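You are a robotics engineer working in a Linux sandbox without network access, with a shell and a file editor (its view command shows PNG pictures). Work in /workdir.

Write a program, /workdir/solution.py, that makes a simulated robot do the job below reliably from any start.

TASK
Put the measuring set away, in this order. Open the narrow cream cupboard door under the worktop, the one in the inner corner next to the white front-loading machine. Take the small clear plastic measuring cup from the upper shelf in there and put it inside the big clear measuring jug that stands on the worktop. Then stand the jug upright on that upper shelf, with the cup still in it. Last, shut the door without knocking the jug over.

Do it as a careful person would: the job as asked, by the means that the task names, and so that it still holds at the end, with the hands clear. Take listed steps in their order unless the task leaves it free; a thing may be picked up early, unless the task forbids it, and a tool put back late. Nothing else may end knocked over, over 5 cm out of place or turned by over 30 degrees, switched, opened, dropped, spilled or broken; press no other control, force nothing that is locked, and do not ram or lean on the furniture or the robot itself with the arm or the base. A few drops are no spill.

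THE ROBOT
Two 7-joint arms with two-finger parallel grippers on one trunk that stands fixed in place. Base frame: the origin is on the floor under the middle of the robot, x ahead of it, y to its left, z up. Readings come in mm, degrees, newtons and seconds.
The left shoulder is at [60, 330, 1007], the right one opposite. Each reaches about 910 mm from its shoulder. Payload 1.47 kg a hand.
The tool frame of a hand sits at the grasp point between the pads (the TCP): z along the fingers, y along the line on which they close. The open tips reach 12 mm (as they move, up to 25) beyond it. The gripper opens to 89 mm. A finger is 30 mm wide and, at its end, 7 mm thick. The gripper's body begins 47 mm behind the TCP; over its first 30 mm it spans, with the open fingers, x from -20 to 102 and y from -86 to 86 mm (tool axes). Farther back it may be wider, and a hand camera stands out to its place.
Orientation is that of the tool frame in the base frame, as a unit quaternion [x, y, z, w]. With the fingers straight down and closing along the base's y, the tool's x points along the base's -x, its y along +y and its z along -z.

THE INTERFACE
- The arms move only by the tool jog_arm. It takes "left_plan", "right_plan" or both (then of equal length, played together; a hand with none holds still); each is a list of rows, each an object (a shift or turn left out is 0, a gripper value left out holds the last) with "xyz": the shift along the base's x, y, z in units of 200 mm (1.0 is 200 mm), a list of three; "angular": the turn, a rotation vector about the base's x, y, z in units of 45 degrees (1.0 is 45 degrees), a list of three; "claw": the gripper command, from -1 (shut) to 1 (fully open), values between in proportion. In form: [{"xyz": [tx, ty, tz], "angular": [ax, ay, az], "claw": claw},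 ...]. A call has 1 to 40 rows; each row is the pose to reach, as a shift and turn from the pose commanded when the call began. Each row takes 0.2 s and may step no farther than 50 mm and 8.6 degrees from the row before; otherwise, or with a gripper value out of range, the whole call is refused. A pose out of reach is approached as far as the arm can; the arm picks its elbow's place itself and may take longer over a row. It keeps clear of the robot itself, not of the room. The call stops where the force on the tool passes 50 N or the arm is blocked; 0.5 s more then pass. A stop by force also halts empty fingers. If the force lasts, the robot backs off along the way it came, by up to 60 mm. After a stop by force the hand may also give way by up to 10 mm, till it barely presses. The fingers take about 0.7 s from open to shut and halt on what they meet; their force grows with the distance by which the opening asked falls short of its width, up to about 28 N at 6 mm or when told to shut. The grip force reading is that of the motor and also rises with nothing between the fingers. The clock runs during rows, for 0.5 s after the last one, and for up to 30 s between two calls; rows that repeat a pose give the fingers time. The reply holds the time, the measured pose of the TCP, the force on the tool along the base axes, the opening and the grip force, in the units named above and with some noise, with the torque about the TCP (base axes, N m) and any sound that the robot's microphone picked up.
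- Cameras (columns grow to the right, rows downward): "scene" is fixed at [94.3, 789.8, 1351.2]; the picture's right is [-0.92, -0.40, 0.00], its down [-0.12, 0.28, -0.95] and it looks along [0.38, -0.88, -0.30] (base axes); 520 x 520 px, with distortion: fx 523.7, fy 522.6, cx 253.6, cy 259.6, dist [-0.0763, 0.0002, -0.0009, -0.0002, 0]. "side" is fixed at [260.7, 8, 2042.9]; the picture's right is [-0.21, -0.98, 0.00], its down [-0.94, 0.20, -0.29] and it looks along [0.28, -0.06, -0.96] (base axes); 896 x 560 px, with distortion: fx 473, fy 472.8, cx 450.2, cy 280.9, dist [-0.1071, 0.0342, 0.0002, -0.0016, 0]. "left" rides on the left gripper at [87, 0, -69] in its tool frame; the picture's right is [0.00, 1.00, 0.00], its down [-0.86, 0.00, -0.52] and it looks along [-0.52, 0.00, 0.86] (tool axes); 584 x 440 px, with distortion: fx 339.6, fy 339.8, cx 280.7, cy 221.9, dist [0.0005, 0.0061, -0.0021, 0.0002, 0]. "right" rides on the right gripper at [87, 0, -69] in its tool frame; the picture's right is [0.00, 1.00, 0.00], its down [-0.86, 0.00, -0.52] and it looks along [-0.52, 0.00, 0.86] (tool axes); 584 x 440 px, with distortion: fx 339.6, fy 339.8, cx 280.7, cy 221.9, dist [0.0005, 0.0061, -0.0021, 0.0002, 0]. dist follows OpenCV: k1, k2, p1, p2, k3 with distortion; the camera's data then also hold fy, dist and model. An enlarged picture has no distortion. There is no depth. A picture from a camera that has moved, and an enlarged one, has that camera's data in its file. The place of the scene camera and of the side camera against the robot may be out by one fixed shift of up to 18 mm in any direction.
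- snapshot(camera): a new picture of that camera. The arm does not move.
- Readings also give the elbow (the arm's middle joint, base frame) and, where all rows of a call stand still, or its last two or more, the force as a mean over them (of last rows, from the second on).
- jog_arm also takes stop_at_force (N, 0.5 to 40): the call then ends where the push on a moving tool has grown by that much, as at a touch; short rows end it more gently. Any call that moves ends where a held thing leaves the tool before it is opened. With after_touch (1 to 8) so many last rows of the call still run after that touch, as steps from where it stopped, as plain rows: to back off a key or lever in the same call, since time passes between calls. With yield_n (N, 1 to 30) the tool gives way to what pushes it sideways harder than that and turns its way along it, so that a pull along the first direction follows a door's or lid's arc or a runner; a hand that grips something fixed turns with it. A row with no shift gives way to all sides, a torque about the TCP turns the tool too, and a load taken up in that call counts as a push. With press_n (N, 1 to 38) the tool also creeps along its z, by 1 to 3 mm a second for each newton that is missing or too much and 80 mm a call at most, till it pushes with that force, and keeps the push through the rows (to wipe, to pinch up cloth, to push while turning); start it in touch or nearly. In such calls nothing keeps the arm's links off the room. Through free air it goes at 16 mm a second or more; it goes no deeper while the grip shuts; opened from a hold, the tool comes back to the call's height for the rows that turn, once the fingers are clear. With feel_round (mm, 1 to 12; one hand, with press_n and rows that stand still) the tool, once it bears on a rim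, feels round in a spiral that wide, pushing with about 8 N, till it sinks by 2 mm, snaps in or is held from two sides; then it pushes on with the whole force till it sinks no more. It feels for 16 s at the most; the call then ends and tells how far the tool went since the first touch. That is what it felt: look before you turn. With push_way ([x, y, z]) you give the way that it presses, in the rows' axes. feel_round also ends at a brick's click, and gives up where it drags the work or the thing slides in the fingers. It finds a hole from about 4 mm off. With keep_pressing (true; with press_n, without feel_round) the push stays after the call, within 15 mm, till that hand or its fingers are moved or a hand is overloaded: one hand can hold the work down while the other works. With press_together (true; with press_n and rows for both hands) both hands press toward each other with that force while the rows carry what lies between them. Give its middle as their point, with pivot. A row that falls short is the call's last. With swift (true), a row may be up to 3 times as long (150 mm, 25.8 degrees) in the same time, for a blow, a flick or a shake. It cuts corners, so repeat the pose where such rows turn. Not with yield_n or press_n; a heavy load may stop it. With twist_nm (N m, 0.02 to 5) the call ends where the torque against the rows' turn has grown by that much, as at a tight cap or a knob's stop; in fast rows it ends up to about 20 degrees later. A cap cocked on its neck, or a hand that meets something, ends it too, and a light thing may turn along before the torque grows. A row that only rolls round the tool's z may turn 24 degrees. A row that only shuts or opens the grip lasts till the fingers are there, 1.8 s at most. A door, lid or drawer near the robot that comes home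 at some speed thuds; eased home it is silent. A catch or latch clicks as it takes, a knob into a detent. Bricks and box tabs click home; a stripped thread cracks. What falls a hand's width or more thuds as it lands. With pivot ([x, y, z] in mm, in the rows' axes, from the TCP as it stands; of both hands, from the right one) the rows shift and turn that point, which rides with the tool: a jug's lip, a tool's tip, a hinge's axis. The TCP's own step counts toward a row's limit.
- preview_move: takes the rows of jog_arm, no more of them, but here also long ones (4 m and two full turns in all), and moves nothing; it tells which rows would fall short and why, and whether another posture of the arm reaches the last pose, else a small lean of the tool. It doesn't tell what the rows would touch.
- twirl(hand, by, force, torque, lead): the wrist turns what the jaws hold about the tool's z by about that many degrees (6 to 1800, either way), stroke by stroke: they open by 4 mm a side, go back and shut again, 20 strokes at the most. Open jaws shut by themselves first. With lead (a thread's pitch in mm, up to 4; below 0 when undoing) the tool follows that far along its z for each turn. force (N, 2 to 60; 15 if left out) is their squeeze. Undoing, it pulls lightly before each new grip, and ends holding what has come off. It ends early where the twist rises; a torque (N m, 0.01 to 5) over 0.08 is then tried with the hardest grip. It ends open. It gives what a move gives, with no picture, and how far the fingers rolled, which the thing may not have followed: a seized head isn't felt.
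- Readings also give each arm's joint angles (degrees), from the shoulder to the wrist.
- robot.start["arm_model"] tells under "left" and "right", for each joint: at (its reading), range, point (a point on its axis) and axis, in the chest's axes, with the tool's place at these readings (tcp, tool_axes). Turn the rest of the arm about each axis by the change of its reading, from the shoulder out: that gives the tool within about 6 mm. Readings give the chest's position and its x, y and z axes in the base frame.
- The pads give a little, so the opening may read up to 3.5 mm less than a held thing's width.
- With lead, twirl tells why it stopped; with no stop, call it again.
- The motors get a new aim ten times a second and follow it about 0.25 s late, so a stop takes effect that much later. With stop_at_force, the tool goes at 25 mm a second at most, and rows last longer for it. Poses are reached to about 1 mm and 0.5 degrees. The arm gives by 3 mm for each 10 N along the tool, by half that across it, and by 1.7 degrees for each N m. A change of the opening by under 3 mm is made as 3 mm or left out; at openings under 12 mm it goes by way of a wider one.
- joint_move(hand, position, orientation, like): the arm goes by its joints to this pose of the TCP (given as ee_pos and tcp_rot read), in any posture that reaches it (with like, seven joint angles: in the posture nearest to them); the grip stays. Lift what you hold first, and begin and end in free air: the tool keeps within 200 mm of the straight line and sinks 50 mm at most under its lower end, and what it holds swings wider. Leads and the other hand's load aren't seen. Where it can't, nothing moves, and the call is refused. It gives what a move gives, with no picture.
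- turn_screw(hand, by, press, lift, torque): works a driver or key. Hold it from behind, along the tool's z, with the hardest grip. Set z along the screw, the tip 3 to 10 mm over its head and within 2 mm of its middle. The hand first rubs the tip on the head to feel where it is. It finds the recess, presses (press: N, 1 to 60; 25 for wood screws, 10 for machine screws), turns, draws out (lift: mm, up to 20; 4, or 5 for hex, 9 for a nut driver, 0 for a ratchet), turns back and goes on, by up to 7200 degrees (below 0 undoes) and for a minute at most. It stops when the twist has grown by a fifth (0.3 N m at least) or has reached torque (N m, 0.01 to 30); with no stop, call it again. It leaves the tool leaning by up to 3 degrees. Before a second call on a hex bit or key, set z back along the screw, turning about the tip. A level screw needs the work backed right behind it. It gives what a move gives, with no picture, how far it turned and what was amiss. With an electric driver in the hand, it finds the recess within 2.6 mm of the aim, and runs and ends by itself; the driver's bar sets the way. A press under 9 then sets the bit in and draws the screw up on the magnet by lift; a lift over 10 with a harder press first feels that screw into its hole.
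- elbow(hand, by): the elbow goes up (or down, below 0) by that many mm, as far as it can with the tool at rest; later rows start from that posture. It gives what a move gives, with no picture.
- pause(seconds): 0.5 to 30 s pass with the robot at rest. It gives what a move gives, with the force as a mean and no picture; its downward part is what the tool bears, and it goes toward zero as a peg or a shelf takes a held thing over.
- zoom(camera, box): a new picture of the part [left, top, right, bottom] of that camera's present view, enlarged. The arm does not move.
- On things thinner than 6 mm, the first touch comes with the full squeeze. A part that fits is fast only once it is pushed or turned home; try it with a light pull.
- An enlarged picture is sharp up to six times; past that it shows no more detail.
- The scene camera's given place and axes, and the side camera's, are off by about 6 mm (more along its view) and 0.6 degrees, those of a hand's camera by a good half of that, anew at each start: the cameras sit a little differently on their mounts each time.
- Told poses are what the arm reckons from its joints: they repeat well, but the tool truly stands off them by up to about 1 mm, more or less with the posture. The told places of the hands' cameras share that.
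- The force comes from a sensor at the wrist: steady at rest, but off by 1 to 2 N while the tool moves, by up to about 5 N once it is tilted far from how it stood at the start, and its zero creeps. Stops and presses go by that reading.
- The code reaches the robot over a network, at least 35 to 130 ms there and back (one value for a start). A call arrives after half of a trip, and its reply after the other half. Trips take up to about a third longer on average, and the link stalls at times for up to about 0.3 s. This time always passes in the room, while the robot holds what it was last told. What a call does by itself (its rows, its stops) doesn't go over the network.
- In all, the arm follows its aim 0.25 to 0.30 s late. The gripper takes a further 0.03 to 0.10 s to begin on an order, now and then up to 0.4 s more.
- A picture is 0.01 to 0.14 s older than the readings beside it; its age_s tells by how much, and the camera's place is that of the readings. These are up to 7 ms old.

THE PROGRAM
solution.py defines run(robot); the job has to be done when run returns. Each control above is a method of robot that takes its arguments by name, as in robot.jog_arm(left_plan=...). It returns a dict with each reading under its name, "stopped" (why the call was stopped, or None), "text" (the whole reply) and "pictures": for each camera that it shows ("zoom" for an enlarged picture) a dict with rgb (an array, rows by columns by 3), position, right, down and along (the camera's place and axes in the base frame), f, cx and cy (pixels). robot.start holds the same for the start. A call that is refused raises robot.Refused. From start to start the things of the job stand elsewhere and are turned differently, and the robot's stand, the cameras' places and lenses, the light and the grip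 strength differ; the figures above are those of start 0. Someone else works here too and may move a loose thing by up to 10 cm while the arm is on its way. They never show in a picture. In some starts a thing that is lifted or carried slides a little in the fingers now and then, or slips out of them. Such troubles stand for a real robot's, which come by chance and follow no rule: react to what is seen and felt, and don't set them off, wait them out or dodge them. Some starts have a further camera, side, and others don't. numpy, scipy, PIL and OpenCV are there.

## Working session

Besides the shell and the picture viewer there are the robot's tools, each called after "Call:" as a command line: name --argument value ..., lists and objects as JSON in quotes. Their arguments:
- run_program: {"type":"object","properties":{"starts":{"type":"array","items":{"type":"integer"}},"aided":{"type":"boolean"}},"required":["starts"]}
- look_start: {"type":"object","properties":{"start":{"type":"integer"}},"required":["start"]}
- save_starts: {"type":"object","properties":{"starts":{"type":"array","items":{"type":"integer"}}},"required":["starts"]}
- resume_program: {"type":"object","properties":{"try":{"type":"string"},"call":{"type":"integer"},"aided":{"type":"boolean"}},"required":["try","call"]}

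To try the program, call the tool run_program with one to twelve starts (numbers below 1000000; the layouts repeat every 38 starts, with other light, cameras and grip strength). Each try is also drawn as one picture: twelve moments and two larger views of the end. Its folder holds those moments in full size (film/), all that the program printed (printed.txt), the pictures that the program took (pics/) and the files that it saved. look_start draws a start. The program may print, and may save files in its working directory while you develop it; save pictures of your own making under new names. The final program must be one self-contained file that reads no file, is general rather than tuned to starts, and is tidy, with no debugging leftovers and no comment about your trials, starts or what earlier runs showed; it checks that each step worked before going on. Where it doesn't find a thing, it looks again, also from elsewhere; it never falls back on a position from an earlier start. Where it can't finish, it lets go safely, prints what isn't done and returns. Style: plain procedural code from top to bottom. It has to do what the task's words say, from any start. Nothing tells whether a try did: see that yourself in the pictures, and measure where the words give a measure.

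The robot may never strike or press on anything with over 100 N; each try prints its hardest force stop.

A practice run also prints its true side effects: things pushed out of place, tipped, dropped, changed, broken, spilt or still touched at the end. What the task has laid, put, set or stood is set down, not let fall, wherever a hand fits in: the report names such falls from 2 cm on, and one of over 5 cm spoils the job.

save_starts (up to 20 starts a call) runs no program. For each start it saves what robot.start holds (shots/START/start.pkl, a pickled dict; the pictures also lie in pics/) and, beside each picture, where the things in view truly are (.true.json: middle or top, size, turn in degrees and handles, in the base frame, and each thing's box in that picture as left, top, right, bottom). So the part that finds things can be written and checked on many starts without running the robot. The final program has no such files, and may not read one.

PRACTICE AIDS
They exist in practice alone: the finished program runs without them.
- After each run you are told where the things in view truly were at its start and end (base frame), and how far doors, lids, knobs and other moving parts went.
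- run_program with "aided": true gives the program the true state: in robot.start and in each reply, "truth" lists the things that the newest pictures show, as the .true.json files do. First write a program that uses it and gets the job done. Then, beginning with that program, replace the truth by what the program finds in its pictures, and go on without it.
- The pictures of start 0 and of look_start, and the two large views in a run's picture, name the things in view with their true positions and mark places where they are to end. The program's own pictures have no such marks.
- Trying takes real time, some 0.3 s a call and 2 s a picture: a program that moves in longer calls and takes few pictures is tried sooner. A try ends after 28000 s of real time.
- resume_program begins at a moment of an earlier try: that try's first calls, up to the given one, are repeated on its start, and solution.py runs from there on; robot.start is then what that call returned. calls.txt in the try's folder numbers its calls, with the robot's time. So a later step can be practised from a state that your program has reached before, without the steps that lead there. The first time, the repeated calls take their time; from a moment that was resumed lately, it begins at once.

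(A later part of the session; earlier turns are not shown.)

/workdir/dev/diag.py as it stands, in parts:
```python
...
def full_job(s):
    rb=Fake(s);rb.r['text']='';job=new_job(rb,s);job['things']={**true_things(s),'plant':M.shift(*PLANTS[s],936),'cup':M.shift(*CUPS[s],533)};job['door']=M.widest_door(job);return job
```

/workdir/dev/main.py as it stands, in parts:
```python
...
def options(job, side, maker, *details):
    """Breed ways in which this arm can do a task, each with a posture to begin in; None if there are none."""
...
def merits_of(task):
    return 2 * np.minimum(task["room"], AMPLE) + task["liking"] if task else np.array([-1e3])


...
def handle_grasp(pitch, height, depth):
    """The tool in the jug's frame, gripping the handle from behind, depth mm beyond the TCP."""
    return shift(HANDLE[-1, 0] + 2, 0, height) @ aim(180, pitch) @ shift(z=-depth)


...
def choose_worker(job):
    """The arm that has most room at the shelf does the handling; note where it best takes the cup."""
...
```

```bash
cd /workdir/dev && cat src/30_move.py src/60_ways.py
```

```text
# ---------------------------------------------------------------- moving

def joints_of(job, side):
    return np.array(job["reading"][side + "_joint angles"], float)


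def gap_of(job, side):
    return job["reading"][side + "_finger_gap"]


def tool_pose(job, side):
    pose = shift(*job["reading"][side + "_ee_pos"])
    pose[:3, :3] = Rotation.from_quat(job["reading"][side + "_tcp_rot"]).as_matrix()
    return job["base"] @ pose


def jog(job, side, poses, **stops):
    """One call of jog_arm through the poses; tells whether it ran to its end."""
    moves, turns = difference(job["room"] @ tool_pose(job, side), job["room"] @ poses)
    rows = [{"xyz": (move / 200).tolist(), "angular": (turn / 45).tolist()} for move, turn in zip(moves, turns)]
    job["reading"] = job["robot"].jog_arm(**{side + "_plan": rows}, **stops)
    return job["reading"]["stopped"] is None


def glide(job, side, poses, speed=30.0, **stops):
    """Move through the poses at up to speed mm a row, easing in and out; tells whether it got to the end."""
    way = [tool_pose(job, side)]
    for pose in np.reshape(poses, (-1, 4, 4)):
        way.extend(between(way[-1], pose, 1.0, 0.2))
    rows, done = [], 0
    while done < len(way) - 1:
        done += int(min(speed, 3 + np.sqrt(20 * done), 2 + np.sqrt(12 * (len(way) - done))))
        rows.append(way[min(done, len(way) - 1)])
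    return all(jog(job, side, part, **stops) for part in np.array_split(rows, (len(rows) + 39) // 40))


def retreat(job, side, way, speed=20.0):
    """Go back along a way, from wherever on it the hand is."""
    nearest = np.argmin(np.linalg.norm(difference(tool_pose(job, side), way)[0], axis=1))
    glide(job, side, way[max(nearest - 1, 0)::-1], speed)


def set_gap(job, side, gap):
    job["reading"] = job["robot"].jog_arm(**{side + "_plan": [{"claw": float(2 * gap / WIDE_OPEN - 1)}]})
    return gap_of(job, side)


def set_elbow(job, side, posture):
    """Swing the elbow toward a posture, if there is room; the robot stops 4 mm short of what is asked."""
    arm = job["arms"][side]
    for _ in range(2):
        now = joints_of(job, side)[None]
        postures, eases = swing(arm, now, posture)
        rise = float(elbow_height(arm, postures[:, -1])[0] - elbow_height(arm, now)[0])
        if (abs(rise) < 2 or np.abs(postures[:, -1] - now).max() < 2
                or free_margins(job, side, postures, eases)[0].min() < LEAST - 4):
            return
        job["reading"] = job["robot"].elbow(hand=side, by=rise + 4 * np.sign(rise))


def settle_elbow(job, side, task, way):
    """Swing the elbow to where the way has the most room; tells whether that is enough."""
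    arm, amounts = job["arms"][side], np.linspace(-60, 60, 41)
    joints = np.tile(joints_of(job, side), (len(amounts), 1))
    postures, eases = swing(arm, joints, joints + amounts[:, None] * raising(arm, joints))
    room = np.minimum(free_margins(job, side, postures, eases)[0].min(1),
                      task_margins(job, side, task, np.tile(way, (len(amounts), 1, 1, 1)), postures[:, -1]))
    best = np.argmax(np.minimum(room, AMPLE) - np.abs(amounts) / 10)
    if room[best] > LEAST - 2:
        set_elbow(job, side, postures[best, -1])
    return task_margins(job, side, task, way[None], joints_of(job, side))[0] > LEAST - 3


def make_room(job, side):
    """Go straight out of a tight spot, the way that gains the most room."""
    directions = job["random"].normal(size=(120, 3))
    lengths = np.linspace(0, 140, 15)
    moves = directions.T[:, :, None] / np.linalg.norm(directions, axis=1)[:, None] * lengths
    ways = shift(*moves) @ tool_pose(job, side)
    postures, eases = follow(job["arms"][side], joints_of(job, side), ways)
    room = margins(job, side, postures, eases, gap_of(job, side), held_balls(job))
    lowest = np.minimum.accumulate(room, axis=1)
    merit = np.where(lowest > room[:, :1] - 1, np.minimum(room, 2 * AMPLE) - lengths / 6, -1e3)
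    way, step = np.unravel_index(np.argmax(merit), merit.shape)
    if step and room[0, 0] < 1.5 * AMPLE:
        glide(job, side, ways[way, step], 20)


def drive(job, side, task, route):
    """Go along a planned route, checking on the way that the rest of it still has room and nothing has slid."""
    arm, held = job["arms"][side], job["held"]
    if held is None and abs(gap_of(job, side) - job["travel gap"]) > 4:
        set_gap(job, side, job["travel gap"])
    postures = route["postures"]
    for leg, posture in zip(leg_poses(job, side, postures[:-1], postures[1:]), postures[1:]):
        if free_margins(job, side, *follow(arm, joints_of(job, side), leg[None]))[0].min() < LEAST - 4:
            return False
        ran = glide(job, side, leg, 38 if held is None else 28)
        measure_grasp(job, side)
        if not (ran and holds_as(job, side, held)):
            return False
        set_elbow(job, side, posture)
    move, turn = difference(tool_pose(job, side), route["way"][0])
    return np.linalg.norm(move) < 8 and np.linalg.norm(turn) < 3 and settle_elbow(job, side, task, route["way"])


def lose_hold(job, side):
    """Note that the held thing has left the hand; it is likely to be below it."""
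    (name, grasp), job["held"] = job["held"], None
    x, y, z = (tool_pose(job, side) @ np.linalg.inv(grasp))[:3, 3]
    job["things"][name], job["sure"][name] = shift(x, y, SHELF if z < WORKTOP_UNDERSIDE else WORKTOP), False


def still_held(job, side):
    if job["held"] is not None and gap_of(job, side) < 1.5:
        lose_hold(job, side)
    return job["held"] is not None


def holds_as(job, side, held):
    """Whether what the hand held, if anything, still sits in it as it did."""
    return held is None or still_held(job, side) and slippage(job["held"][1], held[1]) < SLIP


def reach_with(job, side, task):
    """Bring one hand to the beginning of one of the task's ways; that way, or None."""
    held = job["held"]
    for _ in range(4 if task else 0):
        job["travel gap"] = task["gap"] if held is None else gap_of(job, side)
        make_room(job, side)
        route = plan_route(job, side, task) or plan_route(job, side, task)
        if route is None:
            return None
        job["parked"].discard(side)
        arrived = drive(job, side, task, route)
        if not holds_as(job, side, held):
            return None
        if arrived:
            return route["way"]
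    return None


def parking_postures(job, dice, side):
    """Folded postures, turned to various sides, and how well each keeps out of the corner."""
    postures = np.hstack(spread(dice, (-100, 40), (-35, -20), (0, 0), (75, 90), (0, 0), (95, 115), (-130, 130)))
    places = forward(job["arms"][side], postures)[0][:, :2, 3]
    return postures, np.minimum(np.linalg.norm(places - [-100, -300], axis=1), 620) / 5 - np.abs(postures[:, 0]) / 10


def parking_task(job, dice, side):
    postures, liking = parking_postures(job, dice, side)
    return make_task(forward(job["arms"][side], postures)[0][:, None], gap_of(job, side), liking=liking)


def park(job, side):
    if side not in job["parked"] and reach_with(job, side, options(job, side, parking_task, side)) is not None:
        job["parked"].add(side)


def options_alone(job, side, maker, *details):
    """The options that an arm has once the other one is parked."""
    other = SIDES[side == "left"]
    if other not in job["parked"]:
        postures, liking = parking_postures(job, job["random"].random((200, 7)), other)
        job = {**job, "reading": {**job["reading"], other + "_joint angles": postures[np.argmax(liking)]}}
    return options(job, side, maker, *details)


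def reach(job, maker, *details):
    """Bring the hand that suits a task best to its beginning; the hand and the way, or two None."""
    ranked = []
    for side in SIDES:
        task = options_alone(job, side, maker, *details)
        if task:
            ranked.append((merits_of(task).max() - 15 * (side in job["parked"]), side, task))
    for _, side, task in sorted(ranked, key=lambda entry: -entry[0]):
        park(job, SIDES[side == "left"])
        way = reach_with(job, side, task)
        if way is not None:
            return side, way
    return None, None


# ---------------------------------------------------------------- ways of handling the cup and the jug

def rim_grasp(around, heading, pitch):
    """The tool in the jug's frame, pinching the wall so many degrees from the handle; heading is 90 or -90."""
    sine, cosine = np.sin(np.radians(pitch)), np.cos(np.radians(pitch))
    depth = np.minimum(47 * sine - 20 * cosine - 3, 20)
    return (spin("z", around) @ shift(JUG_RIM - 3 - 3 * cosine, 0, JUG_HEIGHT - depth) @ spin("y", JUG_TAPER)
            @ aim(heading, pitch))


def handle_grasp(pitch, height, depth):
    """The tool in the jug's frame, gripping the handle from behind, depth mm beyond the TCP."""
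    return shift(HANDLE[-1, 0] + 2, 0, height) @ aim(180, pitch) @ shift(z=-depth)


def from_above(poses, height):
    return shift(z=np.linspace(height, 0, 4)) @ poses


def from_behind(poses):
    """Ways down to the poses, begun a little behind them so that the camera sees all of the jug."""
    return shift(*-np.array([50, 25, 0, 0]) * poses[..., :2, 2].transpose(2, 0, 1)) @ from_above(poses, 90)


def from_outside(dice, ways):
    """The ways, each led up to from the mouth of the cupboard."""
    before, aside, rise, turn = spread(dice[:, -4:], (20, 150), (-0.8, 0.8), (0, 0.5), (-35, 35))
    part = np.linspace(1, 0, LEAD_IN, endpoint=False)
    x, y, z = ways[:, :1, :3, 3].transpose(2, 0, 1)
    out = part * np.maximum(x + before, 10)
    lead = shift(x - out, y + aside * out, z + rise * out) @ spin("z", turn * out / 250) @ shift(-x, -y, -z)
    return np.concatenate([lead @ ways[:, :1], ways], 1)


def jug_task(job, dice, grasp):
    """Come down on the jug's handle."""
    grips = np.tile(job["things"]["jug"] @ grasp, (len(dice), 1, 1, 1))
    return make_task(from_behind(grips), JUG_GAP, 3, busy=("jug",))


def crowding(job, jugs):
    """By how much the jug, on each of its ways, comes nearer to other things than it should."""
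    balls, room = np.array(LOADS["jug"]), np.full(jugs.shape[:2], 2 * LEAST)
    centres = np.moveaxis(apply(jugs, balls[:, :3]), -1, 0)
    for name in job["things"].keys() - {"jug"}:
        room = np.minimum(room, (thing_distance(centres, name, job["things"][name]) - balls[:, 3]).min(-1))
    return room[:, 0] - room.min(1)


def restage_task(job, dice, wish, weights):
    """Pinch the jug's rim and take it toward a wished pose; in this weak hold it stays low over the worktop.

    The weights tell how much each mm and each degree count that it stays short of that pose.
    """
    around, heading, pitch, moved, turned, sense, bow = spread(
        dice, (-60, 60), (-1, 1), (40, 90), (0, 2), (0, 2), (-160, 160), (-1, 1))
    jug, part = job["things"]["jug"], np.linspace(0, 1, 15)
    move, turn = difference(jug, wish)
    turn = ((turn[2] + sense + 180) % 360 - sense - 180) * turned.clip(0, 1)
    path = complex(*move[:2]) * moved.clip(0, 1) * (part + 0.6j * bow ** 3 * np.sin(np.pi * part))
    jugs = shift(np.maximum(path.real, min(NEAREST_EDGE - jug[0, 3], 0)), path.imag) @ jug @ spin("z", part * turn)
    grips = jugs @ rim_grasp(around + np.copysign(50, around), np.copysign(90, heading), pitch)
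    ways = np.hstack([from_behind(grips[:, :1]), shift(z=30) @ grips, from_above(grips[:, -1:], 75)[:, ::-1]])
    short = weights @ np.linalg.norm(difference(jugs[:, -1], wish), axis=-1)
    liking = np.ravel(pitch / 4 - np.abs(turn) / 10 - 5 * bow ** 2) - short
    return make_task(ways, JUG_GAP, 3, liking - 20 * crowding(job, jugs), busy=("jug",))


def cover_task(job, dice, grasp, slack):
    """Lower the held jug, mouth down, over the cup, draw the cup to the handy spot in it and lift it off.

    The rim passes high over the cup where it can, since the jug may hang lower than it seems to. Over a cup
    that stands against a wall, it comes down at a steep slant and so wedges the cup off the wall.
    """
    cup, goal, walls = job["things"]["cup"][:3, 3], job["handy spot"][:3, 3], WALLS + [JUG_RIM + 2, -JUG_RIM - 2]
    aside, toward = abs(cup[1] - cup[1].clip(*walls)), (goal - cup) / np.linalg.norm(goal - cup)
    wedging, play = aside > CUP_PLAY, max(CUP_PLAY ** 2 - aside ** 2, 0) ** 0.5
    yaw, last_yaw, high_tilt, low_tilt, short, over = spread(
        dice, (-30, 50), (-30, 55), (28, 45) if wedging else (-35, 20), (0, 25), (0, play), (18, 50))
    part = np.concatenate([np.zeros(3), np.linspace(0, 1, 8), np.ones(3)])
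    places = cup + part[:, None] * (goal - cup) + np.array([0] * 4 + [40] * 7 + [22] * 3)[:, None] * toward
    height = np.array([CUP_HEIGHT, 48, 26] + [DRAWING_HEIGHT] * 9 + [52, CUP_HEIGHT])
    height = height + over * (height == CUP_HEIGHT)
    liking = 1.5 * np.minimum(over, 40) - (np.abs(last_yaw - yaw) + np.abs(low_tilt - 8)) / 10
    if wedging:
        tilt = np.where((DRAWING_HEIGHT < height) & (height < 50), high_tilt, low_tilt)
        ahead = JUG_RIM * np.cos(np.radians(tilt))
        liking += 2 * high_tilt - np.abs(yaw)
    else:
        tilt = low_tilt + (high_tilt - low_tilt) * np.interp(height, (DRAWING_HEIGHT, 92), (0, 1))
        ahead = JUG_RIM - (short + np.maximum(90 - height, 0) ** 2 / 450) * (part == 0)
        liking -= np.abs(high_tilt - 5) / 5 + short ** 2 / 25
    mouths = (shift(*places.T) @ spin("z", yaw + part * (last_yaw - yaw))
              @ shift(ahead, 0, height) @ spin("y", tilt) @ shift(-JUG_RIM))
    hold = spin("y", 180) @ shift(z=-JUG_HEIGHT) @ grasp
    mouths = from_outside(dice, mouths @ hold) @ np.linalg.inv(hold)
    spare = np.minimum(np.linalg.norm(mouths[..., :2, 3] - mouths[:, LEAD_IN + 1, None, :2, 3], axis=-1) / 6, 20)
    mouths[..., 1, 3] = mouths[..., 1, 3].clip(walls[0] + spare, walls[1] - spare)
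    deepest = np.abs(np.arange(mouths.shape[1]) - LEAD_IN - 1.5) < 3
    return make_task(mouths @ hold, HANDLE_WIDTH, LEAD_IN + 3, liking,
                     load_balls("jug", grasp) - [0, 0, 0, 16], busy=("cup", "jug"), slack=slack * deepest)


def cup_side_task(job, dice, cup):
    """Reach into the cupboard and put the fingers round the cup; the last bit goes straight down."""
    yaw, pitch, slope = spread(dice, (-35, 50), (12, 50), (0, 40))
    grips = shift(*cup[:3, 3]) @ shift(z=[68, 68, 68, 54]) @ aim(yaw, pitch) @ shift(z=-3)
    ways = aim(yaw, slope) @ shift(z=[-85, -42, 0, 0]) @ np.linalg.inv(aim(yaw, slope)) @ grips
    return make_task(from_outside(dice, ways), CUP_GAP, LEAD_IN + 3, busy=("cup",))


def inner_grasp(yaw):
    """The tool in the cup's frame, with the finger tips in its mouth."""
    return shift(z=CUP_HEIGHT + 7) @ aim(yaw, 90)


def cup_top_task(job, dice):
    """Dip the shut fingers into the cup."""
    yaw, = spread(dice, (-200, 200))
    return make_task(from_above(job["things"]["cup"] @ inner_grasp(yaw), 66), 0, 3, busy=("cup",))


def into_jug_task(job, dice):
    """Lower the hand with the cup into the middle of the jug, best spread along its spout; high up it may lean."""
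    yaw, toward, lean = spread(dice, (-200, 200), (-200, 200), (0, 20))
    leaning = spin("z", toward) @ spin("y", lean * [1, 0.6, 0.2, 0, 0]) @ spin("z", -toward)
    heights = JUG_FLOOR + np.array([172, 120, 70, 35, 0])
    ways = job["things"]["jug"] @ shift(-2, 0, heights + CUP_HEIGHT) @ leaning @ shift(z=-CUP_HEIGHT) @ inner_grasp(yaw)
    return make_task(ways, SPREAD_GAP, 4, -25 * np.abs(np.cos(np.radians(yaw))) - lean / 3, busy=("jug",))


def closeness(job, name, places):
    """By how much a thing at each of these places would leave too little room for a hand beside the others."""
    lacking = [POSTS[other][0][1] + 130 - np.linalg.norm(places - pose[:2, 3], axis=1)
               for other, pose in job["things"].items() if other != name]
    return np.maximum(lacking, 0).sum(0)


def nesting_place_task(job, dice):
    """Lower the cup into the jug as if that stood elsewhere: near its place, and with a free way to get there."""
    jug = job["things"]["jug"]
    x, y = spread(dice[:, 3:], (NEAREST_EDGE, 300), (-720, 60))
    moves = shift(*np.linspace(0, 1, 9) * np.array([x - jug[0, 3], y - jug[1, 3]]))
    task = into_jug_task({"things": {"jug": moves[:, -1:] @ jug}}, dice)
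    liking = np.minimum(x[:, 0], NEAREST_EDGE + 50) / 2 - np.linalg.norm(moves[:, -1, :3, 3], axis=1) / 8
    return {**task, "liking": liking - closeness(job, "jug", np.hstack([x, y])) / 2 - 20 * crowding(job, moves @ jug)}


def shelf_task(job, dice, grasp):
    """Carry the held jug into the cupboard and lower it on the shelf."""
    x, y, yaw = spread(dice, (135, 260), (-260, -110), (-35, 55))
    jugs = shift(x, y, SHELF) @ spin("z", yaw + 180)
    return make_task(from_outside(dice, from_above(jugs @ grasp, 63)), JUG_GAP, LEAD_IN + 3,
                     np.minimum(x, 180) / 4 - np.abs(y + 185) / 10, load_balls("jug", grasp, 15), busy=("jug", "cup"))


def worktop_task(job, dice, grasp, name):
    """Lower a thing on the worktop, handy for the working arm and clear of other things."""
    x, y, yaw = spread(dice, (NEAREST_EDGE - 12 * (name == "cup"), 260), (-720, 60), (-200, 200))
    stands, places = shift(x, y, WORKTOP) @ spin("z", yaw), np.hstack([x, y])
    away = np.linalg.norm(places - job["arms"][job["worker"]]["points"][0, :2], axis=1)
    liking = -((away - 490) / 45) ** 4 - np.abs(places - [110, -250]) @ [1 / 8, 1 / 20]
    liking -= closeness(job, name, places) / 2
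    return make_task(from_above(stands @ grasp, 75), CUP_GAP, 3, liking, load_balls(name, grasp, 15), busy=(name,))
```

```bash
cd /workdir/dev && cat src/70_steps.py src/80_run.py; cat t42.py ed.py build.sh
```

```text
# ---------------------------------------------------------------- handling

def aimed_anew(job, side, name, task, way):
    """Look at a thing once more; the way corrected for where it stands now, or None if that won't do."""
    planned = job["things"][name]
    if not locate(job, side, name):
        return None
    corrected = job["things"][name] @ np.linalg.inv(planned) @ way
    near = np.linalg.norm(difference(way[-1], corrected[-1])[0]) < 35
    return corrected if near and still_fits(job, side, task, corrected) else None


def still_fits(job, side, task, way):
    """Whether a corrected way of the task has room enough from the present posture."""
    whole = np.concatenate([between(tool_pose(job, side), way[0], 8, 2), way])
    task = {**task, "slack": np.max(task["slack"])}
    return task_margins(job, side, task, whole[None], joints_of(job, side))[0] > LEAST - 4


def carry(job, side, tolerance, maker, *details):
    """Bring the held thing to the beginning of a task; its way, made up for any sag in the grip, or None.

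    Where the arm can't make up for all of the sag, up to tolerance degrees of it are left.
    """
    measure_grasp(job, side)
    for attempt in range(5):
        held = name, planned = job["held"]
        task = options(job, side, maker, planned, *details)
        way = reach_with(job, side, task)
        if not still_held(job, side) or way is None and holds_as(job, side, held):
            break
        if way is not None and (job["sure"][name] or attempt > 1 and maker is worktop_task):
            grasp = job["held"][1]
            task["load"] = maker(job, np.zeros((1, DICE)), grasp, *details)["load"]
            for assumed in [grasp, *between(grasp, planned, 6, 3)][:1 + tolerance // 3]:
                corrected = way @ np.linalg.inv(planned) @ assumed
                if still_fits(job, side, task, corrected[:-1]):
                    return corrected
    return None


def grip(job, side, name, gap):
    """Shut the fingers on a thing, or spread shut ones in it; tells whether they met it where they should."""
    if set_gap(job, side, 0 if gap else SPREAD_GAP) < (33 if gap == CUP_GAP else 3):
        return False
    if name == "cup":
        return True
    seen, clearly = fit_standing(job, snapshot(job, side), name, job["things"][name], (100, 100))
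    return not clearly or np.linalg.norm(difference(seen, job["things"][name])[0]) < 25


def take_hold(job, side, name, task, way):
    """Aim the way down to a thing anew, go down it and grip; the way as it was gone, or None with nothing held."""
    way = aimed_anew(job, side, name, task, way)
    if way is not None:
        arrived = glide(job, side, way[0]) and glide(job, side, way[1:], stop_at_force=4)
        if arrived and grip(job, side, name, task["gap"]):
            job["holder"], job["held"] = side, (name, np.linalg.inv(job["things"].pop(name)) @ way[-1])
            return way
        set_gap(job, side, task["gap"])
        retreat(job, side, way, 12)
    job["sure"][name] = False
    return None


def pick(job, side, name, task):
    """Grip a thing and lift it, the jug straight up where there is room; tells whether it is in the hand."""
    park(job, SIDES[side == "left"])
    way = reach_with(job, side, task)
    if way is None:
        return False
    last = take_hold(job, side, name, task, way[-4:]) if glide(job, side, way[:-3]) else None
    if last is not None:
        job["restaged"] = 0
        upright = from_above(last[-1], 90)
        retreat(job, side, upright if name == "jug" and still_fits(job, side, task, upright[::-1]) else last, 12)
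    if len(way) > 4:
        retreat(job, side, way[:-3])
    return still_held(job, side)


def opening_for(job, side):
    """The gap at which the held thing comes free."""
    return JUG_GAP if job["held"][0] == "jug" else CUP_GAP if gap_of(job, side) > SPREAD_GAP + 5 else 0


def set_down(job, side, way):
    """Lower the held thing along the way until it stands, and let go; tells whether it stood where it should."""
    glide(job, side, [*way, shift(z=-22) @ way[-1]], 5, stop_at_force=7 if job["held"][0] == "jug" else 2.5)
    arrived = still_held(job, side) and np.linalg.norm(difference(tool_pose(job, side), way[-1])[0]) < 35
    if arrived:
        set_gap(job, side, opening_for(job, side))
        (name, grasp), job["held"] = job["held"], None
        stands = way[-1] @ np.linalg.inv(grasp)
        job["things"][name] = shift(*stands[:3, 3]) @ spin("z", heading_of(stands[:, 0]))
    return arrived


def lower(job, side, way):
    """Carry the held thing along the way, set it down and draw back; tells whether that was done."""
    carried = glide(job, side, way[:-3], 20, stop_at_force=8)
    done = still_held(job, side) and carried and set_down(job, side, way[-3:])
    retreat(job, side, way)
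    return done


def cover_and_draw(job, side):
    """With the jug in the hand, cover the cup and draw it to the handy spot; the rim may meet the shelf early."""
    way = carry(job, side, 0, cover_task, 0)
    if way is None and still_held(job, side):
        way = carry(job, side, 0, cover_task, LEAST)
    if way is None:
        return
    job["sure"]["cup"] = False
    down, onward = np.split(way, [LEAD_IN + 4])
    if glide(job, side, down[:-3], 12, stop_at_force=8):
        glide(job, side, down[-3:], 5, stop_at_force=5)
    short = np.linalg.norm(difference(tool_pose(job, side), down[-1])[0])
    if short > 12:
        retreat(job, side, down, 12)
        return
    if not glide(job, side, shift(z=short) @ onward, 8, stop_at_force=8):
        glide(job, side, shift(z=70) @ tool_pose(job, side), 8, stop_at_force=8)
    job["things"]["cup"] = job["handy spot"]


def look_closely_at_cup(job, side):
    """Find the cup anew, from nearer by and in line with the middle of the doorway."""
    cup = job["things"]["cup"][:3, 3] + [0, 0, CUP_HEIGHT / 2]
    yaws = heading_of(cup - [-60, WALLS.mean() - 30, 0]) + np.array([-12, 12])
    if reach_with(job, side, options(job, side, look_task, cup, (230, 420), yaws, (25, 60))) is not None:
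        locate(job, side, "cup")
    return job["sure"]["cup"]


def set_aside(job, side):
    """Stand the held thing on the worktop; tells whether it stands there."""
    name = job["held"][0]
    way = carry(job, side, 15, worktop_task, name)
    return way is not None and lower(job, side, way) and locate(job, side, name)


def let_go(job):
    """Stand on the worktop whatever a hand still holds, or at least lay it there; tells whether both hands are free."""
    side = job["holder"]
    for _ in range(2):
        if job["held"] is not None:
            set_aside(job, side)
    if job["held"] is not None:
        above = tool_pose(job, side)
        over_furniture = apply(above, held_balls(job)[:, :3])[:, 0].mean() > 20
        if over_furniture and not glide(job, side, shift(z=-200) @ above, 5, stop_at_force=7):
            set_gap(job, side, opening_for(job, side))
            lose_hold(job, side)
        glide(job, side, above, 12)
    return job["held"] is None


def cup_is_in_jug(job):
    return np.linalg.norm(difference(job["things"]["cup"], job["things"]["jug"])[0]) < 40


def restage_jug(job, wish, weights):
    """Move and turn the jug toward a pose in which the working arm can do more with it."""
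    job["restaged"] += 1
    tasks = {side: options_alone(job, side, restage_task, wish, weights) for side in SIDES}
    side = max(SIDES, key=lambda side: merits_of(tasks[side]).max() + 15 * (side == job["worker"]))
    park(job, SIDES[side == "left"])
    way = reach_with(job, side, tasks[side])
    if way is not None and take_hold(job, side, "jug", tasks[side], way[:4]) is not None:
        carried = glide(job, side, [shift(z=30) @ tool_pose(job, side), *way[5:-4]], 12)
        if still_held(job, side) and carried:
            set_down(job, side, way[-4:-3])
        glide(job, side, shift(z=way[-1, 2, 3] - tool_pose(job, side)[2, 3]) @ tool_pose(job, side), 20)
        if job["held"] is None:
            locate(job, side, "jug")
    if job["held"] is None:
        park(job, SIDES[job["worker"] == "left"])


def good_enough(job, task):
    """Whether a task has good room, or at least some once moving the jug has not helped."""
    return bool(task) and (task["room"].max() > 2 * LEAST or job["restaged"] > 1)


def bring_jug_within_reach(job):
    """Move the jug to where the working arm can lower the cup into it, with its handle toward the robot."""
    task = options_alone(job, job["worker"], nesting_place_task)
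    if task:
        place = task["ways"][np.argmax(merits_of(task)), -1, :2, 3]
        restage_jug(job, shift(*place, WORKTOP) @ spin("z", heading_of(job["base"][:2, 3] - place)), (2, 0.5))


def leading_on(job, task, held, next_task):
    """The task of taking a thing, cut down to postures from which a route leads on to the next one; or None."""
    if not task or not next_task:
        return None
    side, others = job["worker"], {name: pose for name, pose in job["things"].items() if name != held[0]}
    apart = spatial.distance.cdist(task["begins"][:, 4:], next_task["begins"][:, 4:], "cityblock")
    merits = merits_of(task) + (merits_of(next_task) - np.maximum(apart - 100, 0) / 4).max(1)
    for _ in range(3):
        posture = task["begins"][np.argmax(merits)]
        alike = np.abs(task["begins"] - posture)[:, 3:].max(1) < 25
        holding = {**job, "held": held, "travel gap": 20, "things": others,
                   "reading": {**job["reading"], side + "_joint angles": posture}}
        if merits.max() > -1e3 and plan_route(holding, side, next_task):
            return {**task, **{key: task[key][alike] for key in ("ways", "liking", "begins", "room")}}
        merits[alike] = -1e3
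    return None


def handle_choices(job, holds, maker, *details):
    """Of the holds on the handle, those that let the worker do a task: each grasp with its options."""
    grasps = handle_grasp(*np.transpose(holds))
    choices = [(grasp, options(job, job["worker"], maker, grasp, *details)) for grasp in grasps]
    return [choice for choice in choices if choice[1]]


def take_jug_for(job, choices, turning_over):
    """Take the jug for one of the choices (grasp, task); tells whether it is held. It may be turned round instead."""
    side, job["turning over"] = job["worker"], turning_over
    choices = sorted(choices, key=lambda choice: -merits_of(choice[1]).max())
    good = [choice for choice in choices if choice[1]["room"].max() > 0.7 * min(choices[0][1]["room"].max(), AMPLE)]
    for grasp, task in choices if job["restaged"] > 1 else good:
        take = leading_on(job, options(job, side, jug_task, grasp), ("jug", grasp), task)
        if good_enough(job, take):
            return pick(job, side, "jug", take)
    for grasp, task in choices:
        take = leading_on(job, options(job, side, worktop_task, grasp, "jug"), ("jug", grasp), task)
        if take:
            restage_jug(job, take["ways"][np.argmax(merits_of(take)), -1] @ np.linalg.inv(grasp), (0.25, 1))
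            break
    return False


def choose_worker(job):
    """The arm that has most room at the shelf does the handling; note where it best takes the cup."""
    spots = [shift(x, y, SHELF) for x in (90, 125, 160) for y in (-240, -175)]
    tasks = {side: [options_alone(job, side, cup_side_task, spot) for spot in spots] for side in SIDES}
    side = max(SIDES, key=lambda side: sum(task["room"].max() for task in tasks[side] if task))
    far = np.linalg.norm(difference(np.array(spots), job["things"]["cup"])[0], axis=1)
    job["worker"], job["handy spot"] = side, spots[np.argmax([merits_of(t).max() for t in tasks[side]] - far / 10)]
    park(job, SIDES[side == "left"])


def draw_cup_near(job, holds, slack):
    """Borrow the jug to draw the cup to where the fingers get round it; False if it doesn't reach in these holds."""
    side, choices = job["worker"], handle_choices(job, holds, cover_task, slack)
    if choices and take_jug_for(job, choices, True):
        cover_and_draw(job, side)
        if still_held(job, side):
            set_aside(job, side)
    job["turning over"] = False
    return bool(choices)


def move_cup(job, task):
    """Take the cup by its sides and stand it on a handy place of the worktop."""
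    side = job["worker"]
    held = "cup", np.linalg.inv(job["things"]["cup"]) @ task["ways"][np.argmax(task["room"]), -1]
    if pick(job, side, "cup", leading_on(job, task, held, options(job, side, worktop_task, held[1], "cup"))):
        set_aside(job, side)


def fetch_cup(job):
    """Take the cup from the shelf and stand it on the worktop, or draw it nearer; False if it is out of all reach."""
    side = job["worker"]
    task = options(job, side, cup_side_task, job["things"]["cup"])
    if merits_of(task).max() < 2.4 * LEAST:
        if not look_closely_at_cup(job, side) or draw_cup_near(job, DRAWING_HOLDS, -LEAST / 2):
            return True
        task = options(job, side, cup_side_task, job["things"]["cup"])
    if not task:
        return draw_cup_near(job, DRAWING_HOLDS + [FINGERTIP_HOLD], LEAST)
    move_cup(job, task)
    return True


def nesting_hand(job):
    """The hand that can bring the cup from the worktop into the jug as they stand, or None."""
    for side in sorted(SIDES, key=lambda side: side != job["worker"]):
        if all(good_enough(job, options_alone(job, side, maker)) for maker in (into_jug_task, cup_top_task)):
            return side
    return None


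def rearrange(job):
    """Move the cup if the working arm can't well dip into it where it stands, or else the jug."""
    side, cup = job["worker"], job["things"]["cup"]
    handy = good_enough(job, options_alone(job, side, cup_top_task))
    task = None if handy else options_alone(job, side, cup_side_task, cup)
    if task:
        move_cup(job, task)
    else:
        bring_jug_within_reach(job)


def lower_cup_into_jug(job, side):
    """Take the cup from the worktop on the spread fingers and stand it in the jug."""
    if not (pick(job, side, "cup", options_alone(job, side, cup_top_task)) and cup_on_fingers(job, side)):
        return
    for _ in range(3):
        task = options(job, side, into_jug_task)
        way = reach_with(job, side, task)
        way = None if way is None else aimed_anew(job, side, "jug", task, way)
        if way is not None and lower(job, side, way):
            locate(job, side, "cup")
        if not (still_held(job, side) and job["sure"]["jug"]):
            break
    if still_held(job, side):
        set_aside(job, side)


def nest_cup(job):
    """Bring the cup from the shelf into the jug."""
    patience = 20
    while let_go(job) and know(job, "jug") and know(job, "cup"):
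        if job["worker"] is None:
            choose_worker(job)
        if cup_is_in_jug(job):
            del job["things"]["cup"]
            park(job, SIDES[job["worker"] == "left"])
            return True
        if patience <= 0:
            break
        patience -= 1
        if in_cupboard(job["things"]["cup"]):
            if not fetch_cup(job):
                patience -= 6
        elif side := nesting_hand(job):
            lower_cup_into_jug(job, side)
        else:
            rearrange(job)
    return False


def shelve_jug(job):
    """Stand the jug on the upper shelf."""
    side, choices = job["worker"], handle_choices(job, SHELVING_HOLDS, shelf_task)
    for _ in range(8 if choices else 0):
        if not (let_go(job) and know(job, "jug")):
            return False
        if take_jug_for(job, choices, False):
            way = carry(job, side, 15, shelf_task)
            if way is not None and lower(job, side, way):
                return (locate(job, side, "jug") or know(job, "jug")) and in_cupboard(job["things"]["jug"])
            if still_held(job, side):
                set_aside(job, side)
    return False


# ---------------------------------------------------------------- the job

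def worked(job, step):
    try:
        return step(job)
    except job["robot"].Refused as refusal:
        print("The robot refused a call:", refusal)
        return False


def run(robot):
    job = {
        "robot": robot, "start": robot.start, "reading": robot.start, "random": np.random.default_rng(0),
        "room": np.eye(4), "base": np.eye(4), "cameras": {side: CAMERA for side in SIDES}, "door": 0.0,
        "things": {}, "sure": {"cup": False, "jug": False}, "unseen": [],
        "held": None, "holder": None, "turning over": False, "travel gap": WIDE_OPEN,
        "worker": None, "parked": set(), "restaged": 0,
        "stock": {}, "trodden": {side: [robot.start[side + "_joint angles"]] for side in SIDES},
    }
    steps = [(survey, "find the cupboard and the jug"),
             (open_door, "open the door"),
             (nest_cup, "put the cup into the jug"),
             (shelve_jug, "stand the jug on the shelf"),
             (shut_door, "shut the door")]
    while steps and worked(job, steps[0][0]):
        steps.pop(0)
    if steps:
        worked(job, let_go)
        print("Not done:", "; ".join(words for _, words in steps))
import os;os.environ['OMP_NUM_THREADS']='1'
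from diag import *
import sys
np.set_printoptions(precision=0,suppress=True,linewidth=200)
CS=inspect.getsource(M.cover_task)
def variant(h):
    exec(CS.replace('[16] * 9',f'[{h}] * 9').replace('(16 < height)',f'({h} < height)').replace('height - 16, 76) / 76',f'height - {h}, {92-h}) / {92-h}'),M.__dict__)
for s in map(int,sys.argv[1:]):
    job=full_job(s);job['random']=np.random.default_rng(s);job['sure']={};M.choose_worker(job);h=job['worker']
    t=M.options(job,h,M.cup_side_task,job['things']['cup'])
    if M.merits_of(t).max()>=24: continue
    for H in (8,8):
        job["stock"]={}
        c=M.handle_choices(job,M.DRAWING_HOLDS,M.cover_task,-5);tag=''
        if not c and not t: c=M.handle_choices(job,M.DRAWING_HOLDS+[M.FINGERTIP_HOLD],M.cover_task,10);tag='slack'
        o=[]
        for g,k in c:
            b=np.argmax(M.merits_of(k));X=k['ways'][b]@np.linalg.inv(g);far=M.apply(X,np.array([[-60,0,145.3]]))[:,0]
            tilt=np.degrees(np.arcsin(X[11,2,0]))
            o.append(f"p{M.heading_of(-g[[0,2],2]):.0f} room {k['room'][b]:.0f}/{k['room'].max():.0f} tilt {tilt:.0f} m {M.merits_of(k).max():.0f}")
        print(s,H,h,job['things']['cup'][:2,3],tag,' | '.join(o),flush=True)
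"""put(file, text): replace the top-level functions defined in text; drop(file, names); sub(file, old, new)"""
import re,subprocess
def span(s,name):
    m=re.search(r'^def '+name+r'\(',s,re.M)
    if not m: return None
    n=re.search(r'^(def |# ----|[A-Z_]+[ ,])',s[m.end():],re.M)
    return m.start(),(m.end()+n.start() if n else len(s))
def path(f):
    import glob;return glob.glob('/workdir/dev/src/'+f+'*')[0]
def put(f,text,after=None):
    p=path(f);s=open(p).read();last=after
    for part in re.split(r'^(?=def )',text,flags=re.M)[1:]:
        name=re.match(r'def (\w+)',part).group(1);part=part.rstrip()+'\n\n\n';sp=span(s,name)
        if sp is None: e=span(s,last)[1] if last else len(s);sp=(e,e)
        s=s[:sp[0]]+part+s[sp[1]:];last=name
    open(p,'w').write(s);build()
def drop(f,*names):
    p=path(f);s=open(p).read()
    for n in names: a,b=span(s,n);s=s[:a]+s[b:]
    open(p,'w').write(s);build()
def sub(f,old,new):
    p=path(f);s=open(p).read();assert old in s,old;open(p,'w').write(s.replace(old,new));build()
def build(): subprocess.run('/workdir/dev/build.sh')
#!/bin/bash
cat /workdir/dev/src/*.py > /workdir/dev/main.py
```

```bash
cd /workdir/dev && nproc && cat diag.py | head -60 && cat t43.py && ls ../tries 2>/dev/null | tail -5; ls .. 
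```

```text
2
from sim import *
import inspect,re
src=inspect.getsource(M.margins).replace('def margins','def parts').replace('least = np.min([','least = np.array([').replace('0.08)], 0)','0.08)])').replace('return least.reshape(postures.shape[:2])','return least.reshape((7,)+postures.shape[:2]),room.reshape(postures.shape[:2]+(-1,))')
exec(src,M.__dict__)
NAMES='room trunk other self1 self2 limit ease'.split()
def why(job,side,maker,*details,n=4):
    L=M.LEAST;M.LEAST=-500
    task=M.options_alone(job,side,maker,*details);M.LEAST=L
    if not task: print('none');return
    other=M.SIDES[side=='left'];P,l=M.parking_postures(job,job['random'].random((200,7)),other)
    job={**job,'reading':{**job['reading'],other+'_joint angles':P[np.argmax(l)]}}
    o=np.argsort(-task['room'])[:n]
    post,e=M.follow(job['arms'][side],task['begins'][o],task['ways'][o])
    p,room=M.parts(job,side,post,e,task['gap'],task['load'],task['door'],task['busy'])
    for i,k in enumerate(o):
        X=task['ways'][k,task['key']]
        print(side,round(task['room'][k]),' '.join(f'{NAMES[j]}={p[j,i].min():.0f}@{p[j,i].argmin()}' for j in range(7)),'ball',room[i].min(0).argmin(),'p',np.round(X[:3,3]).tolist(),'z',np.round(X[:3,2],2).tolist(),np.round(post[i,task['key']]).astype(int).tolist())
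from cups import *
def full_job(s):
    rb=Fake(s);rb.r['text']='';job=new_job(rb,s);job['things']={**true_things(s),'plant':M.shift(*PLANTS[s],936),'cup':M.shift(*CUPS[s],533)};job['door']=M.widest_door(job);return job
import os;os.environ['OMP_NUM_THREADS']='1'
from diag import *
import sys
np.set_printoptions(precision=0,suppress=True,linewidth=200)
for s in map(int,sys.argv[1:]):
    job=full_job(s);job['random']=np.random.default_rng(s);job['sure']={};M.choose_worker(job)
    print(s,'cup',job['things']['cup'][:3,3],'door',job['door'])
    for h in M.SIDES:
        sh=job['arms'][h]['points'][0];print(h,'shoulder',sh,'dist',np.linalg.norm(sh-job['things']['cup'][:3,3]).round())
        for hold in (M.FINGERTIP_HOLD,):
            why(job,h,M.cover_task,M.handle_grasp(*hold),0,n=2)
dev
pics
runs
shots
solution.py
start0
```

```bash
cd /workdir/dev && cat > t46.py <<'EOF'
import os;os.environ['OMP_NUM_THREADS']='1'
from diag import *
import sys
np.set_printoptions(precision=0,suppress=True,linewidth=200)
for s in map(int,sys.argv[1:]):
    job=full_job(s);job['random']=np.random.default_rng(s);job['sure']={};M.choose_worker(job);h=job['worker']
    t=M.options(job,h,M.cup_side_task,job['things']['cup'])
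    if M.merits_of(t).max()>=24: print(s,'direct',round(M.merits_of(t).max()),flush=True);continue
    job["stock"]={}
    o=[]
    for hold in M.DRAWING_HOLDS+[M.FINGERTIP_HOLD]:
        k=M.options(job,h,M.cover_task,M.handle_grasp(*hold),10)
        o.append('none' if not k else f"{k['room'].max()-10:.0f}")
    print(s,h,job['things']['cup'][:2,3],'side',None if not t else round(t['room'].max()),'cover clearance',o,flush=True)
EOF
(timeout 560 python t46.py $(seq 0 18) > o1.txt 2>&1 &) ; timeout 560 python t46.py $(seq 19 37) > o2.txt 2>&1; sleep 5; cat o1.txt o2.txt
```

```text
0 direct 60
1 direct 60
2 right [ 296. -218.] side None cover clearance ['none', 'none', '10', '22']
3 direct 54
4 direct 60
5 right [ 296. -106.] side None cover clearance ['32', '33', '31', '33']
6 right [ 315. -308.] side None cover clearance ['30', '35', '32', '34']
7 right [293. -89.] side None cover clearance ['31', '36', '31', '32']
8 right [ 293. -308.] side None cover clearance ['31', '36', '28', '28']
9 right [ 349. -306.] side None cover clearance ['none', 'none', 'none', 'none']
10 right [ 379. -219.] side None cover clearance ['30', '28', '26', '18']
11 right [119. -50.] side None cover clearance ['34', '36', '35', '36']
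12 right [ 328. -281.] side None cover clearance ['26', '27', '33', '32']
13 left [ 293. -120.] side None cover clearance ['32', '30', '37', '37']
19 right [ 388. -310.] side None cover clearance ['none', 'none', 'none', '5']
20 direct 60
21 right [  97. -105.] side None cover clearance ['37', '37', '37', '37']
22 direct 60
23 right [ 308. -306.] side None cover clearance ['32', '36', '35', '35']
24 direct 60
25 direct 52
26 direct 60
27 right [ 331. -130.] side None cover clearance ['29', '33', '31', '32']
28 right [ 242. -124.] side None cover clearance ['33', '36', '37', '37']
29 direct 60
30 direct 41
31 right [ 291. -166.] side None cover clearance ['32', '36', '37', '35']
32 right [ 281. -328.] side None cover clearance ['13', '17', 'none', 'none']
33 direct 59
34 direct 60
35 right [ 291. -100.] side None cover clearance ['29', '36', '37', '36']
36 right [210. -84.] side None cover clearance ['36', '37', '37', '37']
37 direct 60
```

```bash
cd /workdir/dev && grep -n "slack" src/*.py && sed -n 280,320p main.py && cat src/50_door.py
```

```text
src/20_plan.py:100:def make_task(ways, gap, key=0, liking=0.0, load=None, door=None, busy=(), slack=0.0):
src/20_plan.py:103:    Key is the step that is hardest to reach; slack is by how much a step may fall short of the usual margins.
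src/20_plan.py:106:            "load": load, "door": door, "busy": busy, "slack": slack}
src/20_plan.py:112:    room = margins(job, side, postures, eases, task["gap"], task["load"], task["door"], task["busy"]) + task["slack"]
src/60_ways.py:69:def cover_task(job, dice, grasp, slack):
src/60_ways.py:101:                     load_balls("jug", grasp) - [0, 0, 0, 16], busy=("cup", "jug"), slack=slack * deepest)
src/70_steps.py:16:    task = {**task, "slack": np.max(task["slack"])}
src/70_steps.py:246:def draw_cup_near(job, holds, slack):
src/70_steps.py:248:    side, choices = job["worker"], handle_choices(job, holds, cover_task, slack)
    return [(x, sign * (gap / 2 + out), tip - back, radius) for sign in (1, -1) for x, out, back, radius in
            ((8, 3, 7, 7), (-8, 3, 7, 7), (0, 3, 28, 14), (0, 12, 55, 15), (0, 28, 80, 15))]


def body_balls(arm, joints, riding):
    """Centres (3, postures, balls) and radii of the arm's balls and of those that ride with the tool."""
    turns, points = link_frames(arm, joints)
    parts = [(turns[i] @ (arm["balls"][ARM_BALLS[:, 0] == i] - arm["points"][i]).T + points[i][:, None])
             for i in range(6)]
    parts.append(turns[6] @ (apply(arm["tool"], riding[:, :3]) - arm["points"][6]).T + points[6][:, None])
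    centres = np.hstack(parts).reshape(len(joints), 3, -1).transpose(1, 0, 2)
    radii = np.concatenate([ARM_BALLS[:, 4], riding[:, 3]])
    return np.ascontiguousarray(centres, np.float32), radii.astype(np.float32)


def box_distance(centres, boxes):
    nearest = np.float32(1e4)
    for low, high in boxes:
        x, y, z = (np.abs(c - (a + b) / 2) - (b - a) / 2 for c, a, b in zip(centres, low, high))
        outside = np.sqrt(np.maximum(x, 0) ** 2 + np.maximum(y, 0) ** 2 + np.maximum(z, 0) ** 2)
        nearest = np.minimum(nearest, outside + np.minimum(np.maximum(np.maximum(x, y), z), 0))
    return nearest


def thing_distance(centres, name, pose):
    nearest = np.float32(1e4)
    for along, radius, height in POSTS[name]:
        x, y, z = apply(pose, np.array([[along, 0, height / 2]]))[0].tolist()
        out = np.sqrt((centres[0] - x) ** 2 + (centres[1] - y) ** 2) - radius
        over = np.abs(centres[2] - z) - height / 2
        outside = np.sqrt(np.maximum(out, 0) ** 2 + np.maximum(over, 0) ** 2)
        nearest = np.minimum(nearest, outside + np.minimum(np.maximum(out, over), 0))
    return nearest


def ball_distance(a, a_radii, b, b_radii):
    squares = (a * a).sum(0)[:, :, None] + (b * b).sum(0)[:, None] - 2 * a.transpose(1, 2, 0) @ b.transpose(1, 0, 2)
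    return ((np.sqrt(np.maximum(squares, 0)) - b_radii).min(2) - a_radii).min(1)


def margins(job, side, postures, eases, gap, load=None, door=None, busy=()):
# ---------------------------------------------------------------- the door

def widest_door(job):
    """How far the door can open before it comes near the robot's trunk."""
    angles = np.arange(30, DOOR_WIDEST + 1)
    edge = apply(job["room"] @ spin("z", -angles), np.array([(x, -DOOR_WIDTH, 710) for x in (0, DOOR_THICKNESS)]))
    clear = np.minimum.accumulate(box_distance(edge.T, TRUNK).min(0)) > 12
    return float(angles[clear].max(initial=30))


def knob_task(job, dice, end):
    """Come up to the knob, draw the door to the angle end, and back off."""
    around, lean, skew = spread(dice, (-200, 200), (-42, 42), (-12, 12))
    door = np.concatenate([np.full(3, job["door"]), np.linspace(job["door"], end, 7), np.full(2, end)])
    back = np.array([66, 44, 22] + [0] * 7 + [18, 36]) + 14
    ways = spin("z", -door) @ shift(*KNOB) @ spin("x", around) @ aim(skew, lean) @ shift(z=-back)
    return make_task(ways, 56, 3, -(np.abs(lean) / 6 + np.abs(skew) / 3), door=door, busy=("door",))


def pushing_poses(door, face, radius, height, turn):
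    """Poses of shut fingers that just touch the door's outer (face -1) or inner (face 1) side at these angles."""
    local = spin("z", door) @ turn
    tip = tip_reach(0)
    corners = apply(local, np.array([[x, y, z] for x in (-15, 15) for y in (-7, 7) for z in np.linspace(-45, 0, 10)]))
    nearest = np.where(corners[..., 2] + height[..., None] < DOOR_TOP + 3, face * corners[..., 0], 1e3).min(-1)
    return (spin("z", -door) @ shift(DOOR_THICKNESS * (face > 0) - face * nearest, -radius, height) @ local
            @ shift(z=-tip))


def widen_task(job, dice, end):
    """Dip the fingers behind the top of the door, sweep it to the angle end, and lift them out."""
    yaw, follow_door, pitch, roll, radius = spread(dice, (-180, 180), (0, 1), (55, 90), (-180, 180), (270, 335))
    sweep = np.linspace(job["door"] - 5, end, 12)
    hand = np.concatenate([np.full(3, sweep[0]), sweep, np.full(4, end - 3)])
    door = np.maximum(np.maximum.accumulate(hand), job["door"])
    lift = np.array([90, 60, 30] + [0] * 13 + [30, 60, 90])
    turn = aim(yaw - follow_door * (hand - end), pitch, roll)
    ways = shift(z=lift) @ pushing_poses(hand, 1, radius, np.full(1, DOOR_TOP - 24), turn)
    return make_task(ways, 0, 3, pitch / 8, door=door, busy=("door",))


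def shut_task(job, dice, end):
    """Dip the fingers before the door, push it to the angle end, and back off."""
    yaw, last_yaw, pitch, last_pitch, roll, radius, drop = spread(
        dice, (-90, 90), (-60, 60), (35, 90), (15, 50 if end < 10 else 90), (-180, 180), (200, 275), (40, 90))
    part = np.concatenate([np.zeros(3), np.linspace(0, 1, 16), np.ones(2)])
    hand = job["door"] + 5 + part * (end - job["door"] - 5) + np.array([0] * 19 + [6, 12])
    door = np.minimum(np.minimum.accumulate(hand), job["door"])
    lift = np.array([90, 60, 30] + [0] * 18)
    turn = aim(yaw + part * (last_yaw - yaw), pitch + part * (last_pitch - pitch), roll)
    height = DOOR_TOP - 26 - part * (drop - 26) * (end < 10)
    ways = shift(z=lift) @ pushing_poses(hand, -1, radius, height, turn)
    liking = radius / 10 - np.abs(last_yaw) / 6 - np.abs(last_yaw - yaw) / 20
    return make_task(ways, 0, 18, liking, door=door, busy=("door",))


def crack_door(job):
    """Draw the door ajar by its knob."""
    side, way = reach(job, knob_task, AJAR)
    if side is None:
        return False
    if job["door"] == 0:
        refine_room(job, side)
    glide(job, side, way[:3])
    glide(job, side, way[3], stop_at_force=10)
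    gripped = abs(set_gap(job, side, 0) - KNOB_WIDTH) < 6
    if gripped:
        begin = tool_pose(job, side)
        glide(job, side, way[4:10] @ np.linalg.inv(way[3]) @ begin, 10)
        gripped = gap_of(job, side) > KNOB_WIDTH / 2
        job["door"] -= difference(begin, tool_pose(job, side))[1][2]
    set_gap(job, side, 56)
    glide(job, side, tool_pose(job, side) @ shift(z=-36))
    return gripped


def widen_door(job):
    side, way = reach(job, widen_task, widest_door(job))
    if side is None:
        return False
    swept = glide(job, side, way[:4], 20) and glide(job, side, way[4:15], 14)
    job["door"] = widest_door(job)
    glide(job, side, way[15:])
    return swept


def push_door_shut(job, force):
    """Push the door until it stops; tells whether it stopped where it is shut."""
    side, way = reach(job, shut_task, 0.0)
    if side is None:
        return False
    touched = (glide(job, side, way[:4], 20) and glide(job, side, way[4:17], 16)
               and not glide(job, side, [way[17], way[18], shift(x=14) @ way[18]], 4, stop_at_force=force))
    short = way[18, 0, 3] - tool_pose(job, side)[0, 3]
    shut = touched and short < 7
    job["door"] = 0.0 if shut else np.degrees(np.arcsin(np.clip(short / -way[18, 1, 3], 0, 0.94)))
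    glide(job, side, shift(x=-45) @ tool_pose(job, side))
    if shut:
        park(job, side)
    return shut


def open_door(job):
    return any(crack_door(job) for _ in range(3)) and any(widen_door(job) for _ in range(3))


def shut_door(job):
    return any(push_door_shut(job, force) for force in (10, 22, 36))
```

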